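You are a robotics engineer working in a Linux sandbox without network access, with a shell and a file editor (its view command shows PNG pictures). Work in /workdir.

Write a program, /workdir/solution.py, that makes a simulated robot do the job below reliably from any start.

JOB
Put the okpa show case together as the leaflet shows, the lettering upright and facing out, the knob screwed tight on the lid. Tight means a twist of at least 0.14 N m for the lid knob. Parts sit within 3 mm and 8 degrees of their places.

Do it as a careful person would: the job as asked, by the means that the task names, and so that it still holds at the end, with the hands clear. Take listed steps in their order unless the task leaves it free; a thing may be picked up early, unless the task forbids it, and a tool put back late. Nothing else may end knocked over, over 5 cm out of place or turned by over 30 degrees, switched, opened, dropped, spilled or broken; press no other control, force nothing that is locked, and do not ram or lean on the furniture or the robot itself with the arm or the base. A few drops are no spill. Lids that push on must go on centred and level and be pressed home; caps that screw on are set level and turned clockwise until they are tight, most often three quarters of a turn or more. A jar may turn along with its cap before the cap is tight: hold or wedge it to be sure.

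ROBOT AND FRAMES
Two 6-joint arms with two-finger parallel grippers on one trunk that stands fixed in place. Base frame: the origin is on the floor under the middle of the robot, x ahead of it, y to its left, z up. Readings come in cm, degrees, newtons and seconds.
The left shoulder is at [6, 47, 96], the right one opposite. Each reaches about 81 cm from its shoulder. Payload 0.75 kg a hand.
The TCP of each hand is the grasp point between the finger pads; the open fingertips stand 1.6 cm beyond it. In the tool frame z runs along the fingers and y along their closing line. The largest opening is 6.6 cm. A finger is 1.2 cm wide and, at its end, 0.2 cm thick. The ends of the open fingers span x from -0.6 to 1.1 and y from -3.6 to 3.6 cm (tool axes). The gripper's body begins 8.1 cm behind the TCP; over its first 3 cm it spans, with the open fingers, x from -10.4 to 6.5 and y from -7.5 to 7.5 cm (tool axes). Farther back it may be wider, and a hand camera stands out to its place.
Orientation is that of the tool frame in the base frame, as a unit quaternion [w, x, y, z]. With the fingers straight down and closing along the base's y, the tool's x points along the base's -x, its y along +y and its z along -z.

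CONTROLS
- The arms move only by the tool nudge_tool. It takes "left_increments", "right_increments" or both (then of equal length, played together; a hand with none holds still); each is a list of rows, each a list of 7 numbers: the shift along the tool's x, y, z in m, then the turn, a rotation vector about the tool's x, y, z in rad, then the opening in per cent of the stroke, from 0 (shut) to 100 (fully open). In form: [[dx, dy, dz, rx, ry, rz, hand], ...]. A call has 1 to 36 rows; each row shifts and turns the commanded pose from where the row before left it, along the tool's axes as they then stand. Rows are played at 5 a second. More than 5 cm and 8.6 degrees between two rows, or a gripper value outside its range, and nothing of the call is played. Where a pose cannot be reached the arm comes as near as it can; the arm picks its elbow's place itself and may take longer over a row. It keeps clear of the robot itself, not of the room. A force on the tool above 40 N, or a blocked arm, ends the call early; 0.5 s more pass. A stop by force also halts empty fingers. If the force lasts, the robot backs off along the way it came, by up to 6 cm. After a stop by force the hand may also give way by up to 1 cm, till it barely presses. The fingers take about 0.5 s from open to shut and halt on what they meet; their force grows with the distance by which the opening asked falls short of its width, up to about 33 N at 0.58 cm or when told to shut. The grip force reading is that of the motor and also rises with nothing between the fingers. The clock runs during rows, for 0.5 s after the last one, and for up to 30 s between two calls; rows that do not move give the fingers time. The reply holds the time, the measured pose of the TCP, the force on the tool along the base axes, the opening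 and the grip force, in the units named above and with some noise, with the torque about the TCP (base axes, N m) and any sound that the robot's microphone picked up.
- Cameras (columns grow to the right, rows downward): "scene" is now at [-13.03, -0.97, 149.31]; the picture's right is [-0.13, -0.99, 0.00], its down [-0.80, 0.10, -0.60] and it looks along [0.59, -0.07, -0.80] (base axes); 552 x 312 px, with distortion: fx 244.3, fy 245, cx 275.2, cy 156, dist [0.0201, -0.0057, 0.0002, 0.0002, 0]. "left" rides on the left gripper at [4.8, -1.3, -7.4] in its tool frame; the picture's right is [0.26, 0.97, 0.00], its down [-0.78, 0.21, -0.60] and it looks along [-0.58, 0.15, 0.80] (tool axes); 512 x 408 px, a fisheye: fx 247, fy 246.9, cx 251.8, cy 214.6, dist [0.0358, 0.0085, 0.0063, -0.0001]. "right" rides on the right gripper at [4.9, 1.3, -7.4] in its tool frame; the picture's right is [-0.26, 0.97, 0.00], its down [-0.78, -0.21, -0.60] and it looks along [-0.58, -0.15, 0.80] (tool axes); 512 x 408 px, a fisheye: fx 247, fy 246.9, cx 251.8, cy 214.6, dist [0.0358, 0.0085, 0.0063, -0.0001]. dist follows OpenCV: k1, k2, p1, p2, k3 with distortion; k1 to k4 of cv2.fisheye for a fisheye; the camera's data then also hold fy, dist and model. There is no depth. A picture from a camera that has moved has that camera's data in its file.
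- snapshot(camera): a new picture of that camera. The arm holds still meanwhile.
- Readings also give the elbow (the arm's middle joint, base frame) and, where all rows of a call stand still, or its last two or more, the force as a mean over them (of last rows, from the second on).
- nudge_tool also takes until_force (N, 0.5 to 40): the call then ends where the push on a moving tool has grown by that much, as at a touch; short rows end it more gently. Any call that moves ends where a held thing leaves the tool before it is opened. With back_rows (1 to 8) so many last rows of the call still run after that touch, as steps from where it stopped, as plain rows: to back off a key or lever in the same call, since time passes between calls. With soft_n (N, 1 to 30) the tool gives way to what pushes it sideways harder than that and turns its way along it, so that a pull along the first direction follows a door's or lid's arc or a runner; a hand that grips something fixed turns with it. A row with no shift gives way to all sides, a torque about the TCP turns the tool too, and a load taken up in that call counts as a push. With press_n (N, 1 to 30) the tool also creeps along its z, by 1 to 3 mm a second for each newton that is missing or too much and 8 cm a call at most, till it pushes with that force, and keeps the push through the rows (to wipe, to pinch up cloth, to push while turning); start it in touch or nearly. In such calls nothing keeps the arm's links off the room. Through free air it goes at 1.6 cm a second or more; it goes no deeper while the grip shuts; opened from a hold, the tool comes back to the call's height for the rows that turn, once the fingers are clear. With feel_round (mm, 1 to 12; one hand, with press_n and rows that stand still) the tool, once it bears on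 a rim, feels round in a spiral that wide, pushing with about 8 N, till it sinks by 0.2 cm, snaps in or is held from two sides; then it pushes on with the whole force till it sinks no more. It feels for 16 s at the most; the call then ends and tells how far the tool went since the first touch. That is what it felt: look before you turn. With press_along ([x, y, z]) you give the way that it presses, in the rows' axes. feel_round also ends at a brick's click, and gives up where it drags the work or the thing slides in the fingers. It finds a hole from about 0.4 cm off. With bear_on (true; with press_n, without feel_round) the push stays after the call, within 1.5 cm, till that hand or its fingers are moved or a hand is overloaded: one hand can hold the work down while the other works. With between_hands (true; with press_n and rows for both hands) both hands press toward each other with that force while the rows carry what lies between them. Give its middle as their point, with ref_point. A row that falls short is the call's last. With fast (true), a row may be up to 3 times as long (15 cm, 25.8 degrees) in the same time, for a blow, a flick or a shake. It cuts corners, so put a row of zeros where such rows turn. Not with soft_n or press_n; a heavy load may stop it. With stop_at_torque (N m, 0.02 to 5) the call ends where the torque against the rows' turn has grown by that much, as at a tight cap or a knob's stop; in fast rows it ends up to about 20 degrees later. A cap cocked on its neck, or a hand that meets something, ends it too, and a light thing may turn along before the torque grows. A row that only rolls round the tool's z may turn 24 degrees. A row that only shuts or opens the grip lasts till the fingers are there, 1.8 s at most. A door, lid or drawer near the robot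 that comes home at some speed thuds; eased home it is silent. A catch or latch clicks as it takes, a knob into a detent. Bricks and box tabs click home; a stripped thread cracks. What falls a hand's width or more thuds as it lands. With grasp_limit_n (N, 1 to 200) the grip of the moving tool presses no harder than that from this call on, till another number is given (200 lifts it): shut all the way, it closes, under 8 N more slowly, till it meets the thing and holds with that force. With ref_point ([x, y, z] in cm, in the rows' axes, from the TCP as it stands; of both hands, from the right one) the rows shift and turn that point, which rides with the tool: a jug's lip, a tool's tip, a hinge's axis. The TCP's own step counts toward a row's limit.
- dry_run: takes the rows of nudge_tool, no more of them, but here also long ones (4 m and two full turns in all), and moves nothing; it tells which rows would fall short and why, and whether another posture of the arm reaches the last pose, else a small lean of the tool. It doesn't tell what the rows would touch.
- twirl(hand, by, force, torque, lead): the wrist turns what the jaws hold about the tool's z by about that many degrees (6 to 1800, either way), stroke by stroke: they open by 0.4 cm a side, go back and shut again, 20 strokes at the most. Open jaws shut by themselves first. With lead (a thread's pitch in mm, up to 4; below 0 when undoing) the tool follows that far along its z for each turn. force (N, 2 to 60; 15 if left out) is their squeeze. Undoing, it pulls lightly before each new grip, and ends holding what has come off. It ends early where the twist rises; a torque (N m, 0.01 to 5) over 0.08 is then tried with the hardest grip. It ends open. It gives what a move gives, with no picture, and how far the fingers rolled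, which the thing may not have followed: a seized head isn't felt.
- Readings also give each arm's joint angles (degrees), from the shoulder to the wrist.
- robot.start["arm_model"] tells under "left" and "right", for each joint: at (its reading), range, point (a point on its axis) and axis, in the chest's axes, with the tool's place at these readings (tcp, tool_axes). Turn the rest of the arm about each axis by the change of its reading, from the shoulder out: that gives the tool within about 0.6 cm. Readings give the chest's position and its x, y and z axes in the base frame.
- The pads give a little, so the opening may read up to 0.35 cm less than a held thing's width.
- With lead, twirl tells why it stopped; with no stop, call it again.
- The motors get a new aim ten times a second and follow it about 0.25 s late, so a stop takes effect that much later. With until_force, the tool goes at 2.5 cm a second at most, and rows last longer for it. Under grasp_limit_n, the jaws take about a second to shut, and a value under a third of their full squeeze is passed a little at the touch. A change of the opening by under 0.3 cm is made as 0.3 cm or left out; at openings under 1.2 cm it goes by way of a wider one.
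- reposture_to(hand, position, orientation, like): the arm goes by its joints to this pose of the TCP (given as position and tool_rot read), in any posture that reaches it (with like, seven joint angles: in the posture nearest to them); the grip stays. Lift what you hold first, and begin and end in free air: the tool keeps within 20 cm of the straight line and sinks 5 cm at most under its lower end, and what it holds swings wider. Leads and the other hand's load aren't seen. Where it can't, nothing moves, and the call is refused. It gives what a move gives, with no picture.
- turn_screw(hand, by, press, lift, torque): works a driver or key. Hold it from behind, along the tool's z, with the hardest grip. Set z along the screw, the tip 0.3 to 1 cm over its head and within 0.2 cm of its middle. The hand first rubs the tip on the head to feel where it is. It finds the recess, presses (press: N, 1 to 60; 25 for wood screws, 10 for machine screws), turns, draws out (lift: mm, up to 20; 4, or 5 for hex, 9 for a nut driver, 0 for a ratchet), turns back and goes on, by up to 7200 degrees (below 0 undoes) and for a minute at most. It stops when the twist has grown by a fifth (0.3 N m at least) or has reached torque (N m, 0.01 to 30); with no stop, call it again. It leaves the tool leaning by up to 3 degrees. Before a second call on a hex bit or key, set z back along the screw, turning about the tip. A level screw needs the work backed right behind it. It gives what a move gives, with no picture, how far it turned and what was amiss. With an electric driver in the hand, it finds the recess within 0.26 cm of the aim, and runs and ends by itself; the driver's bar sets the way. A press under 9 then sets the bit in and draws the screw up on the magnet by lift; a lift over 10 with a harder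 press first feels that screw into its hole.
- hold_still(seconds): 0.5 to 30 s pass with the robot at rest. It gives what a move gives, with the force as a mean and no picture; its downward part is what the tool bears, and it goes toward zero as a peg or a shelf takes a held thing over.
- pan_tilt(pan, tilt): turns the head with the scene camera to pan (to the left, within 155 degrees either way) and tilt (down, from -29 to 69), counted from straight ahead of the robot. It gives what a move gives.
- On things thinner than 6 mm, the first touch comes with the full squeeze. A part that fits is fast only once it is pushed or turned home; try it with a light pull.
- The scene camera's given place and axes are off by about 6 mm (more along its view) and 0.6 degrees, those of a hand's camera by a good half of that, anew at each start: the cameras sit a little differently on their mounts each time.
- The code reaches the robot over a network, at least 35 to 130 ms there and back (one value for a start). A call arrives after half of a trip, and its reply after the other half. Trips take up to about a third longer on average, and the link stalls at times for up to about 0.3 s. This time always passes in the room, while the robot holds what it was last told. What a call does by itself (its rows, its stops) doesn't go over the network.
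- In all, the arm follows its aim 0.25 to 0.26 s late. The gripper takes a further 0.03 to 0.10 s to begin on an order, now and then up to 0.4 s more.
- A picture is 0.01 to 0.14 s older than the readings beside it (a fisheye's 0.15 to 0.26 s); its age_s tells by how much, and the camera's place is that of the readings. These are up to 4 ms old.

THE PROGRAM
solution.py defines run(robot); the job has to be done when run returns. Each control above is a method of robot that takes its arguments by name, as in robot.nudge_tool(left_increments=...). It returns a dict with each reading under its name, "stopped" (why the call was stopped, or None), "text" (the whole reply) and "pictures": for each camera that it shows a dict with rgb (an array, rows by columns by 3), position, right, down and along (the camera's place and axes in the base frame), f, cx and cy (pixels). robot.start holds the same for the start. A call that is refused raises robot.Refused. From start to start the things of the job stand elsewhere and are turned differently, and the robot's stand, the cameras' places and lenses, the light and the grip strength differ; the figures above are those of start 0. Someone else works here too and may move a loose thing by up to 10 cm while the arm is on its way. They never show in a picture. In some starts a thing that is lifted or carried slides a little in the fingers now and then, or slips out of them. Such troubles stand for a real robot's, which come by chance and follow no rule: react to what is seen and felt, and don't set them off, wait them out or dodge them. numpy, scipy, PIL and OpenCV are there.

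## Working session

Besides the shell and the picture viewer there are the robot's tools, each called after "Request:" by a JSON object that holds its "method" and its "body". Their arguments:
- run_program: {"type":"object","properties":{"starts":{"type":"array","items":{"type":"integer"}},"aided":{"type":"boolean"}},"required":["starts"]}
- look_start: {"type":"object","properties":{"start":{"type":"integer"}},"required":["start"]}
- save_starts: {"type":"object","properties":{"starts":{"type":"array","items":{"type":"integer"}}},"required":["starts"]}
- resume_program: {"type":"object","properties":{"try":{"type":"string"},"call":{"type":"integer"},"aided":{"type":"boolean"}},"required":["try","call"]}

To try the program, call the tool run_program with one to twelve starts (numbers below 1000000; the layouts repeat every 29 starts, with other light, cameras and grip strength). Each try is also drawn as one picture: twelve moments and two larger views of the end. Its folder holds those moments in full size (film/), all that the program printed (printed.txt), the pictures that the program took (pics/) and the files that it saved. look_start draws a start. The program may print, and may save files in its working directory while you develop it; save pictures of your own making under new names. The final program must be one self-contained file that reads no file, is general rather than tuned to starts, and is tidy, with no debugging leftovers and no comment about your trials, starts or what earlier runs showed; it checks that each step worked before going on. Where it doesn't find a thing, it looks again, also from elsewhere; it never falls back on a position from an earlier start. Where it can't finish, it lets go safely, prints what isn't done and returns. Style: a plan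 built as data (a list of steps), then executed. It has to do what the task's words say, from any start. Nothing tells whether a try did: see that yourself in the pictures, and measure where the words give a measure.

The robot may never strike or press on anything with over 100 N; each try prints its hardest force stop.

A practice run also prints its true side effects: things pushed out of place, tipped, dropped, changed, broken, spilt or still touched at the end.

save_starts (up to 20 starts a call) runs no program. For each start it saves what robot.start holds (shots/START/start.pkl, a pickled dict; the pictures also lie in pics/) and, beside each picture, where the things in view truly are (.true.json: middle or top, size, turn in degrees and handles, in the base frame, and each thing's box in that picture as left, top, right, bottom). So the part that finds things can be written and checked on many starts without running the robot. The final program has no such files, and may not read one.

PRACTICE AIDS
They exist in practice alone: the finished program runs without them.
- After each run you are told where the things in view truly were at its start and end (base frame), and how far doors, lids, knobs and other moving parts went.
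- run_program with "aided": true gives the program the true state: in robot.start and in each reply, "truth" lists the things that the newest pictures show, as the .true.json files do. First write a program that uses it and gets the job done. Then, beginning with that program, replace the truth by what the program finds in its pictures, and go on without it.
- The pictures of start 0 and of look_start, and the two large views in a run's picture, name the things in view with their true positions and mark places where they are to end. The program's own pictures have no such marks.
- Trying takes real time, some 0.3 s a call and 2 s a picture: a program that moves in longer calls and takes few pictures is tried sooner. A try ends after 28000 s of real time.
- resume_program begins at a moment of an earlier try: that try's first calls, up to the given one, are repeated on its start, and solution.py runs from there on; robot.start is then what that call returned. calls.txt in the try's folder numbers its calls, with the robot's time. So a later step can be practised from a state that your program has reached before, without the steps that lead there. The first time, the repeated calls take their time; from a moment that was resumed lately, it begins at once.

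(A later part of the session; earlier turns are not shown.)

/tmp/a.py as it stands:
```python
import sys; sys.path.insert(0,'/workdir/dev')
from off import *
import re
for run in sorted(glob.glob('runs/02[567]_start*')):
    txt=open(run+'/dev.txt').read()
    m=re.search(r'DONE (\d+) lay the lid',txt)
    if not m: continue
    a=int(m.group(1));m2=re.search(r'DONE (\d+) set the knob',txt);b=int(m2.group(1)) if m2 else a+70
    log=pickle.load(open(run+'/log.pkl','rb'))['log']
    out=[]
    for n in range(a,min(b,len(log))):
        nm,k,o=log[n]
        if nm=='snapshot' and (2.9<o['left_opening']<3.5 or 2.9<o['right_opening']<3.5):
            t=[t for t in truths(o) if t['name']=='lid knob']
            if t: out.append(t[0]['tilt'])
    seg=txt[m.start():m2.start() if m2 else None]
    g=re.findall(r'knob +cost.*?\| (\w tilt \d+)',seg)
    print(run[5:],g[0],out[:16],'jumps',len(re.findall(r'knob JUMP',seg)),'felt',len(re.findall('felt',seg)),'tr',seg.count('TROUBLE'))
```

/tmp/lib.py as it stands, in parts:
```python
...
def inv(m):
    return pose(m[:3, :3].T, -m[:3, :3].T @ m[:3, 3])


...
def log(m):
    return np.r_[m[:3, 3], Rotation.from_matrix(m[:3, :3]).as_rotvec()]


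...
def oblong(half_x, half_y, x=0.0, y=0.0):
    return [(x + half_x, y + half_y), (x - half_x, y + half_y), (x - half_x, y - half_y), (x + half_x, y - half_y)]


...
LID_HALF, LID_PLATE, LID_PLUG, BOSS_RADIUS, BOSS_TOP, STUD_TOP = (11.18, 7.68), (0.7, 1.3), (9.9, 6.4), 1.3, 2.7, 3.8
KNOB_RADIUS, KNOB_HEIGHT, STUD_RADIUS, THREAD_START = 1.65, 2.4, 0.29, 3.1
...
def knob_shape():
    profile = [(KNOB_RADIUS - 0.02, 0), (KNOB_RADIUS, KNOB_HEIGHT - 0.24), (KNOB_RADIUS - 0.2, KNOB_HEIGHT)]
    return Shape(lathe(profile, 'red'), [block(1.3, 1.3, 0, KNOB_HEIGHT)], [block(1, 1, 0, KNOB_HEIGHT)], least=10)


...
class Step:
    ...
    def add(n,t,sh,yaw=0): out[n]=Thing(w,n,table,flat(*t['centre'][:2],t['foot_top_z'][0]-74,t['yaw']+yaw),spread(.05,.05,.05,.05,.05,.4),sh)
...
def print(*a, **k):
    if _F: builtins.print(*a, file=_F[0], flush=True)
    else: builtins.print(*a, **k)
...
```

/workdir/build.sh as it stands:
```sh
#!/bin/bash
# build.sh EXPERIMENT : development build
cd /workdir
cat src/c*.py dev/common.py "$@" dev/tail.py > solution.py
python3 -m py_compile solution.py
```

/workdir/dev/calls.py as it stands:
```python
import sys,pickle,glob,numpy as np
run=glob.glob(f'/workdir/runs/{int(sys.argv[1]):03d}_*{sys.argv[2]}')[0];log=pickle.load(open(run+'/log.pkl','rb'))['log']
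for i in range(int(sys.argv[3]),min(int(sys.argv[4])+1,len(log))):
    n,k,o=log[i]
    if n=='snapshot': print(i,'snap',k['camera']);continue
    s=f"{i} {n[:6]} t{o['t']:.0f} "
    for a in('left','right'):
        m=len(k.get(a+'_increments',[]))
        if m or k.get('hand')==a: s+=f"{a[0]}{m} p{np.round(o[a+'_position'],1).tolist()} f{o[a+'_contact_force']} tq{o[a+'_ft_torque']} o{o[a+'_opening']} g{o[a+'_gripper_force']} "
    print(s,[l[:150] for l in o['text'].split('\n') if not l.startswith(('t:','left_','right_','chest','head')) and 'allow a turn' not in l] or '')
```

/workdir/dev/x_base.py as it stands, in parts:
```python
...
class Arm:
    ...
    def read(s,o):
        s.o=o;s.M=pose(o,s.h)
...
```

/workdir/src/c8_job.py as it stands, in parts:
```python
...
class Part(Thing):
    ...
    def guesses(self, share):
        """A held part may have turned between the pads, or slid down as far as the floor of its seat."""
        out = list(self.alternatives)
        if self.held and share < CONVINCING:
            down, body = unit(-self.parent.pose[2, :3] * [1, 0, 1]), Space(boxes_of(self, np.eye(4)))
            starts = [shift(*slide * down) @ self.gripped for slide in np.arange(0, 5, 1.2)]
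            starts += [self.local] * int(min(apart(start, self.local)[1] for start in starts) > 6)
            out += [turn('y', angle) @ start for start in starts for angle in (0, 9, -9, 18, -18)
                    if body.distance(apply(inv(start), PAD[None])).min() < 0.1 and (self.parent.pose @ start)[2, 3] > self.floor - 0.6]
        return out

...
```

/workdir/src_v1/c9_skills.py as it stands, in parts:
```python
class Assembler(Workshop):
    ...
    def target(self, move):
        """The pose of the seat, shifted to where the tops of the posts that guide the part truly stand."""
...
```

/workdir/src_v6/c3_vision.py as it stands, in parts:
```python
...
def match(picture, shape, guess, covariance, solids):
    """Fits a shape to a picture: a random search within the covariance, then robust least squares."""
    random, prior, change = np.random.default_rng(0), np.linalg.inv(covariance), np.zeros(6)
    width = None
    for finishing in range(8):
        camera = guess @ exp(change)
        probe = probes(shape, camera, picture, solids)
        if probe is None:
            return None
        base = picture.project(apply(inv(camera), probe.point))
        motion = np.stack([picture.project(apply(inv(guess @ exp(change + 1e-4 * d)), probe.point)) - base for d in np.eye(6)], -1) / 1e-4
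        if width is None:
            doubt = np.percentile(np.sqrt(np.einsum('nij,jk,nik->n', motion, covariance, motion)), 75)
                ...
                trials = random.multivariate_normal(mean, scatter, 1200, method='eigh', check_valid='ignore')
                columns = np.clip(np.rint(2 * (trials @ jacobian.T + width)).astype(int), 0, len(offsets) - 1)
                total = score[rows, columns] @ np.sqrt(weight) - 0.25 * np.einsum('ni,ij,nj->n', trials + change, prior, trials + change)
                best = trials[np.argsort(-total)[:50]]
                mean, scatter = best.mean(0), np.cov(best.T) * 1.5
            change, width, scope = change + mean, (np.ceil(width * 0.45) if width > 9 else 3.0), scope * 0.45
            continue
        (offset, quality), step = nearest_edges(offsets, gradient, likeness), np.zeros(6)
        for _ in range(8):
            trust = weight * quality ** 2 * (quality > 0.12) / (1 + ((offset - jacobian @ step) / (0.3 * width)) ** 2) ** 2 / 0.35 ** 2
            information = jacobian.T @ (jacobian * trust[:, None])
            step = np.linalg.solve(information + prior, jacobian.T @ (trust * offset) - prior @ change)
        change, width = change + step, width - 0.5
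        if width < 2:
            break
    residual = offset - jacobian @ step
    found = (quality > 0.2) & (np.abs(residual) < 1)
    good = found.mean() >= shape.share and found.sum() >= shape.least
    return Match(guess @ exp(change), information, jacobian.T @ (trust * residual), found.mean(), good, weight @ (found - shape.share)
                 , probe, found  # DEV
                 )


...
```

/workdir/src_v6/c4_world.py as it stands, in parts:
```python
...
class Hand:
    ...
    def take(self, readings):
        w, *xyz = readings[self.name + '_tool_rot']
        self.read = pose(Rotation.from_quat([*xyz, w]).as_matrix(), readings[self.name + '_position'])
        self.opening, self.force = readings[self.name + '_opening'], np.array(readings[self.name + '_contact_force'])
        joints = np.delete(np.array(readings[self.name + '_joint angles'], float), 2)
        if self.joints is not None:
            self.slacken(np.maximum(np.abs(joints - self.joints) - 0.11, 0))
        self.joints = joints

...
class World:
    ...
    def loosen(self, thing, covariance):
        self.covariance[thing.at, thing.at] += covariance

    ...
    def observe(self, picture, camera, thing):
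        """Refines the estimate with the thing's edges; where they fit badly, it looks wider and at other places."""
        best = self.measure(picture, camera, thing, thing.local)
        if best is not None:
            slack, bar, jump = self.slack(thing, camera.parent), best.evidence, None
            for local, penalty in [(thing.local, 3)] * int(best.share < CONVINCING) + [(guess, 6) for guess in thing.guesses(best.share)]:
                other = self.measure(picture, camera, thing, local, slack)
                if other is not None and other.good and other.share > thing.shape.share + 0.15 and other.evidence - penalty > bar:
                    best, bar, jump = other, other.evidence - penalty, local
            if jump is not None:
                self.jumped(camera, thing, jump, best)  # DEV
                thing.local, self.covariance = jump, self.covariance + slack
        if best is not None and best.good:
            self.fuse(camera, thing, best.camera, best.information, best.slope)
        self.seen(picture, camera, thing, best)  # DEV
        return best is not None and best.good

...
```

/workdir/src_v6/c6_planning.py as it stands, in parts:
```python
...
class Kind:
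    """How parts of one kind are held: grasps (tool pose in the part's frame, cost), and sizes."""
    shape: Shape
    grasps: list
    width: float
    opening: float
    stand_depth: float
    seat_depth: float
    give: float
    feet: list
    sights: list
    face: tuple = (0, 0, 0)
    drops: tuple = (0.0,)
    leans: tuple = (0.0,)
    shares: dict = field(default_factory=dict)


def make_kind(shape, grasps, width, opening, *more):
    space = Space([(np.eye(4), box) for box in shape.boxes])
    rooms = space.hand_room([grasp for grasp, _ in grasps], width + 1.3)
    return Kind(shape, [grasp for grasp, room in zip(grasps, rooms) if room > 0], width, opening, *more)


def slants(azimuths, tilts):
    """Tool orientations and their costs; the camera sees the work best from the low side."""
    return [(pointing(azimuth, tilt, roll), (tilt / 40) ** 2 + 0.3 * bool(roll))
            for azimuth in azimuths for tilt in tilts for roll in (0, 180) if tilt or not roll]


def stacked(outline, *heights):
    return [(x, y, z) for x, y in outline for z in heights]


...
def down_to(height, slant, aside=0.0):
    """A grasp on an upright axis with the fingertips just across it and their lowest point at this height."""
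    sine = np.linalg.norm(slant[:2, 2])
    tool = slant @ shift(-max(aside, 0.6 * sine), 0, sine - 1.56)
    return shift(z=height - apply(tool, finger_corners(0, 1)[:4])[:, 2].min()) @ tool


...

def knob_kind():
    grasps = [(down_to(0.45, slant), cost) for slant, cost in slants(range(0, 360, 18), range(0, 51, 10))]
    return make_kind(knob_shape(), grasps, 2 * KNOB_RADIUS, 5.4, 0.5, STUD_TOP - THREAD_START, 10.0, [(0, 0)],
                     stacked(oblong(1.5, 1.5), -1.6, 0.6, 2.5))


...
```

```bash
cd /workdir; export OMP_NUM_THREADS=1; python3 - <<'E'
s=open('/tmp/a.py').read()
s=s.replace("""        nm,k,o=log[n]
        if nm=='snapshot' and (2.9<o['left_opening']<3.5 or 2.9<o['right_opening']<3.5):""","""        nm,k,o=log[n]
        if 'left_opening' in o: lo=o
        if nm=='snapshot' and (2.9<lo['left_opening']<3.5 or 2.9<lo['right_opening']<3.5):""").replace("    out=[]\n","    out=[];lo=log[0][2]\n")
open('/tmp/a.py','w').write(s)
E
python3 /tmp/a.py
```

```text
025_start29 l tilt 10 [0, 1, 1, 2, 2, 2, 2, 0] jumps 0 felt 1 tr 0
025_start30 l tilt 20 [0, 2, 2, 2, 2, 2, 2, 0] jumps 0 felt 1 tr 0
025_start31 l tilt 0 [0, 1, 1, 4, 4, 4, 4, 0] jumps 0 felt 1 tr 0
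025_start32 l tilt 30 [0, 0, 0, 0, 0, 1, 0, 0, 1, 0] jumps 0 felt 1 tr 0
025_start33 l tilt 0 [0, 1, 1, 1, 1, 1, 1, 0] jumps 0 felt 1 tr 0
025_start34 l tilt 10 [0, 3, 3, 3, 3, 4, 4, 3, 0] jumps 0 felt 1 tr 0
025_start37 l tilt 30 [22, 4, 4, 3, 3, 2, 2, 3, 3, 0, 0, 1, 0, 0] jumps 2 felt 1 tr 4
025_start38 l tilt 0 [0, 5, 5, 2, 2, 1, 1, 0] jumps 0 felt 1 tr 0
025_start39 l tilt 20 [0, 1, 1, 1, 1, 1, 2, 1, 1, 1, 1, 1, 0] jumps 0 felt 2 tr 1
026_start41 l tilt 30 [0, 1, 1, 0, 0, 1, 0, 0] jumps 0 felt 1 tr 0
026_start42 l tilt 10 [1, 3, 3, 2, 2, 4, 4, 1, 1, 2, 2, 0] jumps 2 felt 2 tr 0
026_start43 l tilt 10 [0, 3, 3, 1, 1, 4, 2, 0] jumps 1 felt 1 tr 0
026_start44 l tilt 30 [24, 0, 0, 1, 1, 1, 1, 0] jumps 1 felt 1 tr 0
026_start45 l tilt 10 [0, 3, 3, 2, 2, 1, 1, 0] jumps 0 felt 1 tr 0
026_start47 l tilt 40 [0, 1, 1, 0, 1, 0, 0, 0] jumps 0 felt 1 tr 0
026_start48 l tilt 20 [0, 3, 3, 1, 1, 1, 1, 0] jumps 1 felt 1 tr 0
026_start49 l tilt 10 [0, 3, 3, 3, 3, 1, 1, 0] jumps 1 felt 1 tr 0
026_start50 l tilt 30 [0, 1, 1, 0, 0, 1, 1, 0, 0, 0] jumps 0 felt 1 tr 0
026_start51 l tilt 40 [2, 2, 2, 1, 1, 0, 0, 0, 0] jumps 0 felt 1 tr 0
026_start52 l tilt 30 [0, 0, 0, 1, 1, 1, 1, 0] jumps 0 felt 1 tr 0
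027_start53 l tilt 0 [1, 5, 5, 1, 1, 2, 3, 3, 3, 4, 4, 5, 5, 6, 6, 6] jumps 0 felt 3 tr 0
027_start54 l tilt 0 [0, 8, 8, 1, 1, 8, 8, 5, 5, 2, 2, 3, 4, 2, 2, 4] jumps 6 felt 4 tr 9
027_start55 l tilt 10 [0, 2, 2, 1, 1, 2, 3, 0] jumps 0 felt 1 tr 0
027_start56 l tilt 10 [0, 2, 2, 1, 1, 0, 0, 0] jumps 0 felt 1 tr 0
027_start57 l tilt 30 [0, 0, 0, 1, 1, 0, 0, 0] jumps 0 felt 1 tr 0
027_start58 l tilt 10 [0, 2, 2, 0, 0, 1, 1, 0] jumps 0 felt 1 tr 0
027_start59 l tilt 20 [0, 1, 1, 1, 1, 1, 1, 0] jumps 0 felt 1 tr 0
027_start60 l tilt 0 [0, 0, 0, 0, 0, 0, 1, 1, 0] jumps 0 felt 1 tr 0
027_start61 l tilt 30 [0, 1, 1, 0, 0, 1, 1, 0] jumps 0 felt 1 tr 0
027_start62 l tilt 10 [0, 2, 2, 1, 1, 2, 2, 0] jumps 0 felt 1 tr 0
027_start63 l tilt 10 [0, 2, 2, 0, 0, 0, 1, 1, 2, 2, 0] jumps 0 felt 1 tr 0
027_start75 l tilt 40 [24, 0, 0, 1, 1, 0, 0, 0] jumps 1 felt 1 tr 0
```

```bash
cd /workdir; for s in 56 57; do grep -E "^  tip|^plinth|DONE .* draw|locate plinth" runs/027_start$s/dev.txt | cut -c1-160; python3 dev/calls.py 27 start$s 24 29 | cut -c1-200; done; grep -h "^  tip " runs/027*/dev.txt | awk '{print $NF, $(NF-1)}' | sort | uniq -c; grep -h "^plinth" runs/027*/dev.txt | cut -c1-120
```

```text
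  locate plinth [(array([ 49.2,   0.2,   0. ,   0. ,   0. , 156.3]), '1.59')]
  tip [-11.29   7.85   1.7 ] (0.1, 0)
  tip [-11.35  -7.39   1.79] (0.1, 0)
plinth [41.7   6.   73.79  0.    0.    1.8 ] [41.71  4.68 73.8  -0.    0.01 -7.85]
  tip [11.81  7.76  1.72] (0.1, 0)
  tip [-11.46  -7.88   1.66] (0.1, 0)
plinth [41.7  6.  73.8  0.   0.   1.8] [41.23  5.58 73.79  0.01 -0.02 -2.6 ]
DONE 49 draw the plinth within reach cpu 11
24 nudge_ t34 l6 p[42.1, 11.4, 77.4] f[-1.5, 2.4, 1.0] tq[0.07, 0.05, 0.04] o0.0 g19.4  
25 nudge_ t34 r2 p[35.6, -4.3, 77.9] f[-1.5, -2.1, 1.1] tq[-0.04, 0.03, 0.03] o0.0 g20.9  
26 nudge_ t36 r6 p[36.1, -3.6, 76.5] f[-2.2, -2.2, 2.6] tq[0.01, 0.01, -0.02] o0.0 g20.9  
27 nudge_ t40 l14 p[31.2, 13.3, 77.6] f[8.5, -2.8, -1.8] tq[0.0, -0.01, 0.0] o0.0 g19.5 r14 p[29.6, -2.8, 76.4] f[-0.1, 2.2, 1.2] tq[-0.16, 0.03, 0.52] o0.0 g21.2  
28 nudge_ t42 l7 p[30.8, 13.4, 83.7] f[-0.3, 0.5, -1.7] tq[-0.02, -0.03, 0.05] o0.0 g19.6 r7 p[29.3, -3.4, 82.2] f[2.2, 2.0, -1.3] tq[0.04, -0.02, -0.04] o0.0 g21.0  
29 snap left
  locate plinth [(array([41.8, -4.2,  0. ,  0. ,  0. , 14.1]), '1.58')]
  tip [11.66  7.95  1.53] (0.1, 0)
  tip [-11.29   8.29   1.66] (0.1, 0)
plinth [36.1  -7.   73.99  0.    0.   -1.23] [38.47 -6.41 74.04  0.    0.02  4.41]
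  tip [11.78  7.79  1.61] (0.1, 0)
  tip [11.6  -7.78  1.55] (0.1, 0)
plinth [36.1  -7.   74.04  0.    0.   -1.23] [36.67 -6.92 74.07 -0.   -0.01 -0.27]
DONE 49 draw the plinth within reach cpu 11
24 nudge_ t37 l6 p[52.5, 5.8, 77.2] f[-3.5, 4.1, 1.4] tq[0.01, 0.02, -0.05] o0.0 g18.6  
25 nudge_ t38 r2 p[30.0, 0.7, 79.2] f[-2.0, -1.3, 0.7] tq[-0.04, 0.08, -0.06] o0.0 g18.7  
26 nudge_ t40 r6 p[30.2, 1.2, 77.7] f[-2.2, -2.6, 0.4] tq[-0.02, -0.01, 0.06] o0.0 g19.4  
27 nudge_ t43 l11 p[49.0, 1.4, 77.4] f[-2.7, 8.2, 2.9] tq[0.01, 0.01, -0.11] o0.0 g18.8 r11 p[25.8, 1.5, 77.9] f[3.5, 3.4, -0.8] tq[-0.06, 0.02, 0.02] o0.0 g18.8  
28 nudge_ t45 l7 p[48.8, 1.5, 83.8] f[4.3, -4.7, -1.1] tq[0.02, 0.03, -0.03] o0.0 g18.7 r7 p[25.4, 1.2, 83.9] f[0.1, 0.5, -1.3] tq[0.04, -0.01, 0.01] o0.0 g18.6  
29 snap left
     28 0) (0.1,
plinth [35.6   5.   73.87  0.    0.    0.2 ] [36.46  4.69 73.93  0.   -0.02  1.13]
plinth [ 33.4    2.    74.21   0.     0.   -91.68] [ 33.91   1.72  74.16  -0.03  -0.01 -91.68]
plinth [38.2   7.   73.97  0.    0.   89.17] [38.96  7.03 73.97 -0.   -0.01 88.6 ]
plinth [41.7   6.   73.79  0.    0.    1.8 ] [41.71  4.68 73.8  -0.    0.01 -7.85]
plinth [41.7  6.  73.8  0.   0.   1.8] [41.23  5.58 73.79  0.01 -0.02 -2.6 ]
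plinth [36.1  -7.   73.99  0.    0.   -1.23] [38.47 -6.41 74.04  0.    0.02  4.41]
plinth [36.1  -7.   74.04  0.    0.   -1.23] [36.67 -6.92 74.07 -0.   -0.01 -0.27]
plinth [38.    4.   73.92  0.    0.   87.75] [38.86  4.09 73.98  0.01  0.   89.9 ]
plinth [35.4  -7.   74.04  0.    0.    0.3 ] [36.18 -6.83 74.01 -0.    0.01 -1.03]
plinth [32.9   4.   74.    0.    0.   90.22] [33.6   4.3  74.04 -0.    0.02 91.04]
plinth [36.2  -7.   73.81  0.    0.   -0.24] [37.04 -7.3  73.86  0.02 -0.03  0.3 ]
plinth [37.6   7.   73.7   0.    0.   90.86] [38.2   7.1  73.82 -0.01  0.05 90.93]
plinth [41.3   5.   74.29  0.    0.    1.1 ] [41.6   4.48 74.21  0.   -0.04 -1.29]
plinth [41.9  10.   73.99  0.    0.   10.33] [42.51  9.17 74.07  0.02  0.01 10.34]
```

```bash
cd /workdir; for r in runs/02[4567]_start*; do awk '/DONE .* lay the lid/{f=1} /DONE .* set the knob/{f=0} f' $r/dev.txt | grep -E "^  (felt|dip|left)" | sed -E 's/\[[^]]*\] ?([-0-9. ]*) ?\[[^]]*\]/\1/' | awk '{printf "%s", ($1=="left")?" L"$2:($1=="felt"?" f"$2:" d"$3)} END{print ""}'; done | tr '\n' '|' | cut -c1-2500; echo; for r in runs/02[567]_start*; do awk '/DONE .* lay the lid/{f=1} /DONE .* set the knob/{f=0} f' $r/dev.txt | grep -E "^  (left)" | tr -d '[]' | awk '{printf "%s ", $5}'; done
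```

```text
|||||| f-0.65 d-0.69 LTrue| f-0.65 d-0.59 LTrue| f-0.68 d-0.80 LTrue| f-0.65 d-0.61 LTrue| f-0.64 d-0.67 LTrue| f-0.70 d-0.70 LTrue||| f-0.50 d-0.69 LTrue| f-0.72 d-0.54 LTrue| f0.23 f-0.58 d-0.55 LTrue|| f-0.64 d-0.64 L2| f0.05 f-0.64 d-0.65 L2| f-0.67 d-0.65 L2| f-0.62 d-0.65 L2| f-0.65 d-0.67 L2|| f-0.62 d-0.62 L2| f-0.62 d-0.58 L2| f-0.67 d-0.65 L2| f-0.63 d-0.57 L2| f-0.63 d-0.59 L2| f-0.68 d-0.68 L2| f0.06 f0.07 f-0.48 d-0.50 L2| f0.06 f0.06 f-0.76 d-0.62 L4 f-0.75 d-0.74 L2| f-0.67 d-0.67 L2| f-0.64 d-0.63 L2| f-0.63 d-0.68 L2| f-0.62 d-0.64 L2| f-0.65 d-0.65 L2| f-0.65 d-0.58 L2| f-0.69 d-0.64 L2| f-0.66 d-0.60 L2| f-0.63 d-0.65 L2| f-0.63 d-0.63 L2|

0.03 0.06 0.08 0.08 0.08 -0.27 0.08 -0.03 0.09 0.07 0.06 0.05 0.05 0.07 0.08 0.08 -0.01 0.08 0.06 0.08 -0.06 0.8 0.1 0.11 0.06 0.08 0.08 0.07 0.08 0.05 0.09 0.08 0.08 
```

```bash
cd /workdir; python3 - <<'E'
def sub(p,old,new):
    s=open(p).read();assert s.count(old)==1,(p,old,s.count(old));open(p,'w').write(s.replace(old,new))
sub('src/c4_world.py','''                thing.local, self.covariance = jump, self.covariance + slack
''','''                leap = log(inv(jump) @ thing.local)
                thing.local, self.covariance = jump, self.covariance + slack
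                self.loosen(thing, np.outer(leap, leap) / 4)
''')
sub('src/c6_planning.py','''    leans: tuple = (0.0,)
    shares''','''    leans: tuple = (0.0,)
    pivots: tuple = (0, 9, -9, 18, -18)
    shares''')
sub('src/c6_planning.py','''def make_kind(shape, grasps, width, opening, *more):''','''def make_kind(shape, grasps, width, opening, *more, **named):''')
sub('src/c6_planning.py','''width, opening, *more)


def slants''','''width, opening, *more, **named)


def slants''')
sub('src/c6_planning.py','''def knob_kind():
    grasps = [(down_to(0.45, slant), cost) for slant, cost in slants(range(0, 360, 18), range(0, 51, 10))]
    return make_kind(knob_shape(), grasps, 2 * KNOB_RADIUS, 5.4, 0.5, STUD_TOP - THREAD_START, 10.0, [(0, 0)],
                     stacked(oblong(1.5, 1.5), -1.6, 0.6, 2.5))''','''def knob_kind():
    """Seen from straight above, the knob does not show how it leans in the fingers."""
    grasps = [(down_to(0.45, slant), cost + (slant[2, 2] < -0.9)) for slant, cost in slants(range(0, 360, 18), range(0, 51, 10))]
    return make_kind(knob_shape(), grasps, 2 * KNOB_RADIUS, 5.4, 0.5, STUD_TOP - THREAD_START, 10.0, [(0, 0)],
                     stacked(oblong(1.5, 1.5), -1.6, 0.6, 2.5), pivots=(0,))''')
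sub('src/c8_job.py','''for start in starts for angle in (0, 9, -9, 18, -18)''','''for start in starts for angle in self.kind.pivots''')
E
cat dev/snap.py | head -30; cat dev/z1.py | head -50
```

```text
"""snap.py RUNDIR n... : exact replay with the run's own solution.py; saves state{n}.pkl (with job.move) and /tmp/m_RUN.pkl"""
import sys,glob,pickle,os,types
os.chdir('/workdir');run=sys.argv[1];want=set(map(int,sys.argv[2:]))
code=open(f'runs/{run}/solution.py').read()
m=types.ModuleType('lib');sys.modules['lib']=m;exec(compile(code,'lib','exec'),m.__dict__)
LOG=pickle.load(open(f'runs/{run}/log.pkl','rb'))['log']
class End(BaseException): pass
class Ref(Exception): pass
cp=m.checkpoint
class L:
    Refused=Ref;start=LOG[0][2];n=0
    def __getattr__(s,name):
        def f(**k):
            if L.n in want:
                fr=sys._getframe();job=mv=None
                while fr:
                    job=fr.f_locals.get('job',job);mv=mv or fr.f_locals.get('move') if isinstance(fr.f_locals.get('move'),m.Transfer) else mv;fr=fr.f_back
                job.move=mv;d=os.getcwd();os.chdir(f'/workdir/runs/{run}');pickle.dump=pd;cp(job);pickle.dump=lambda *a:None;os.chdir(d)
            L.n+=1
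            if L.n>=len(LOG) or LOG[L.n][0]!=name or (want and L.n>max(want)): raise End()
            return LOG[L.n][2]
        return f
REC=[];old=m.World.measure;om=m.match;cur={}
def measure(self,picture,camera,thing,local,slack=0.0):
    cur.update(name=thing.name,held=isinstance(thing.parent,m.Arm),own=thing.parent is camera.parent,wide=not isinstance(slack,float),same=local is thing.local,parent=thing.parent.name,pose=thing.pose,why=[f.name for f in m.traceback.extract_stack()][-8:-3]);return old(self,picture,camera,thing,local,slack)
def match(picture,shape,guess,cov,solids):
    r=om(picture,shape,guess,cov,solids)
    if r is not None and cur['same']:
        n=L.n
        while LOG[n][0]!='snapshot': n-=1
def arm_drops(job, kinds):
    rng = np.random.default_rng(int(abs(job.left.read[0, 3]) * 1000))
    follow = Robot.follow
    def dropping(self, paths):
        arm, postures = next(iter(paths.items()))
        stack = [f.name for f in traceback.extract_stack()]
        if arm.held and 'drive' in stack and 'set_back' not in stack and 'watch' not in stack and arm.held.name in kinds and not hasattr(arm.held, 'dropped') and len(postures) > 6 and ('hand_over' not in stack or rng.random() < .5) and (arm.held.name != 'post' or sum(p.seat is not None for p in job.posts) in WHICH):
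            arm.held.dropped = True
            k = int(rng.uniform(0.2, 1.0) * len(postures)); aims = arm.aims(postures)
            self.play({arm: aims[:k]})
            print('DROP', len(LINK.log), arm.held.name, P6(arm.held.pose))
            arm.grip = 100 * (arm.held.kind.width + 1.0) / STROKE; self.play({arm: aims[k:k + 3] or [arm.aim]})
            arm.grip = 0.0; self.play({arm: [arm.aim] * 4})
            raise Trouble('dropped for practice')
        return follow(self, paths)
    Robot.follow = dropping
def main(link):
    job = Assembler(link)
    arm_drops(job, KINDS)
    for s in [s for s in plan(job) if 'pane' not in s.task and 'tight' not in s.task][:STEPS]:
        s.attempts = min(s.attempts, 4)
        if not execute(job, s):
            builtins.print('FAILED', s.task)
            if 'post' not in s.task or 'frame' in s.task: break
            bad = [p for p in job.posts if p.seat is None and (p.held or p.fallen or p.lost or p in job.wanted or p.parent is job.plinth)]
            break
```

```bash
cd /workdir; python3 - <<'E'
def sub(p,old,new):
    s=open(p).read();assert s.count(old)==1,(p,old,s.count(old));open(p,'w').write(s.replace(old,new))
sub('src/c6_planning.py','''def slants(azimuths, tilts):''','''def slants(azimuths, tilts, best=0):''')
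sub('src/c6_planning.py','''(tilt / 40) ** 2 + 0.3 * bool(roll))''','''((tilt + (best if roll else -best)) / 40) ** 2 + 0.3 * bool(roll))''')
sub('src/c6_planning.py','''cost + (slant[2, 2] < -0.9)) for slant, cost in slants(range(0, 360, 18), range(0, 51, 10))]''','''2 * cost) for slant, cost in slants(range(0, 360, 18), range(0, 51, 10), 30)]''')
E
for r in runs/01[5-9]_start* runs/02[0-7]_start*; do grep -H -A1 -E "^[a-z].*: .*(held thing left|slipped out)" $r/dev.txt | grep -v "^--" | paste - - | sed -E "s/runs\/([0-9]+_start[0-9]+)\/dev.txt:([^:]*):.*TROUBLE ([0-9]+) (.*)/\1 \3 \2 \4/" | cut -c1-150; done; for n in 15 16 17 18 19 20 21 22 23 24 25 26 27; do echo -n "$n:$(ls -d runs/0${n}_* | wc -l) "; done
```

```text
017_start0 267 slide in the plain long pane ['fit', 'carry_out', 'bring', 'travel', 'drive', 'follow']
017_start12 378 set the top frame on the posts ['fit', 'carry_out', 'fetch', 'glide', 'follow']
017_start7 244 slide in short pane 1 ['fit', 'carry_out', 'fetch', 'glide', 'follow']
025_start30 420 lay the lid in the frame ['fit', 'carry_out', 'take_up', 'fetch', 'glide', 'follow']
025_start30 436 lay the lid in the frame ['fit', 'carry_out', 'bring', 'travel', 'drive', 'follow']
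026_start41 380 lay the lid in the frame ['fit', 'carry_out', 'bring', 'travel', 'drive', 'follow']
026_start51 205 slide in short pane 1 ['fit', 'carry_out', 'take_up', 'fetch', 'glide', 'follow']
027_start54 496 set the knob on the stud ['fit', 'carry_out', 'bring', 'travel', 'drive', 'follow']
027_start59 419 lay the lid in the frame ['fit', 'carry_out', 'bring', 'travel', 'drive', 'follow']
15:1 16:1 17:12 18:1 19:1 20:1 21:1 22:6 23:6 24:6 25:12 26:12 27:12 
```

```bash
cd /workdir; cat > dev/final.py <<'E'
"""builds the clean program into the given file"""
import glob,re,sys
parts=[open(f).read().strip('\n') for f in sorted(glob.glob('/workdir/src/c*.py'))]
s='\n\n\n'.join(parts)+'\n'
s=s.replace('''(found - shape.share)
                 , probe, found  # DEV
                 )''','(found - shape.share))')
s=''.join(l for l in s.splitlines(True) if '# DEV' not in l)
open(sys.argv[1],'w').write(s)
compile(s,'x','exec')
print(len(s.splitlines()),'lines; longest',max(map(len,s.splitlines())),'; prints',s.count('print('))
E
python3 dev/final.py /tmp/final.py; python3 -m pyflakes /tmp/final.py 2>&1 | head; python3 - <<'E'
import ast,builtins,collections
s=open('/tmp/final.py').read();t=ast.parse(s)
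defined=set(dir(builtins));loads=collections.Counter();attrs=collections.Counter();top=set();meth=set()
for n in ast.walk(t):
    if isinstance(n,(ast.FunctionDef,ast.ClassDef)): defined.add(n.name)
    if isinstance(n,ast.arg): defined.add(n.arg)
    if isinstance(n,ast.alias): defined.add((n.asname or n.name).split('.')[0]);top.add((n.asname or n.name))
    if isinstance(n,ast.ExceptHandler) and n.name: defined.add(n.name)
    if isinstance(n,ast.Name): (loads.update([n.id]) if isinstance(n.ctx,ast.Load) else defined.add(n.id))
    if isinstance(n,ast.Attribute) and isinstance(n.ctx,ast.Load): attrs[n.attr]+=1
for n in t.body:
    if isinstance(n,(ast.FunctionDef,ast.ClassDef)): top.add(n.name)
    if isinstance(n,ast.Assign): top|={m.id for x in n.targets for m in ast.walk(x) if isinstance(m,ast.Name)}
    if isinstance(n,ast.ClassDef):
        for m in n.body:
            if isinstance(m,ast.FunctionDef): meth.add(m.name)
            if isinstance(m,ast.AnnAssign): meth.add(m.target.id)
stores={n.attr for n in ast.walk(t) if isinstance(n,ast.Attribute) and isinstance(n.ctx,ast.Store)}
print('undefined',set(loads)-defined);print('unused top',top-set(loads));print('unused meth',{m for m in meth|stores if m not in attrs and not m.startswith('__')})
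for f in ast.walk(t):
    if isinstance(f,ast.FunctionDef):
        st={n.id for n in ast.walk(f) if isinstance(n,ast.Name) and isinstance(n.ctx,ast.Store)}|{a.arg for a in f.args.args}
        ld={n.id for n in ast.walk(f) if isinstance(n,ast.Name) and isinstance(n.ctx,ast.Load)}
        u=st-ld-{'_','self'}
        if u: print(f.name,u)
E
./build.sh
```

```text
2258 lines; longest 152 ; prints 3
python3.13: No module named pyflakes
undefined set()
unused top set()
unused meth {'force'}
match {'finishing'}
guesses {'share'}
```

```bash
cd /workdir; python3 - <<'E'
def sub(p,old,new):
    s=open(p).read();assert s.count(old)==1,(p,old,s.count(old));open(p,'w').write(s.replace(old,new))
sub('src/c3_vision.py','for finishing in range(8):','for _ in range(8):')
sub('src/c4_world.py','''        self.opening, self.force = readings[self.name + '_opening'], np.array(readings[self.name + '_contact_force'])
''','''        self.opening = readings[self.name + '_opening']
        self.force = np.array(readings[self.name + '_contact_force'])  # DEV
''')
E
./build.sh
```

```text
(no output)
```

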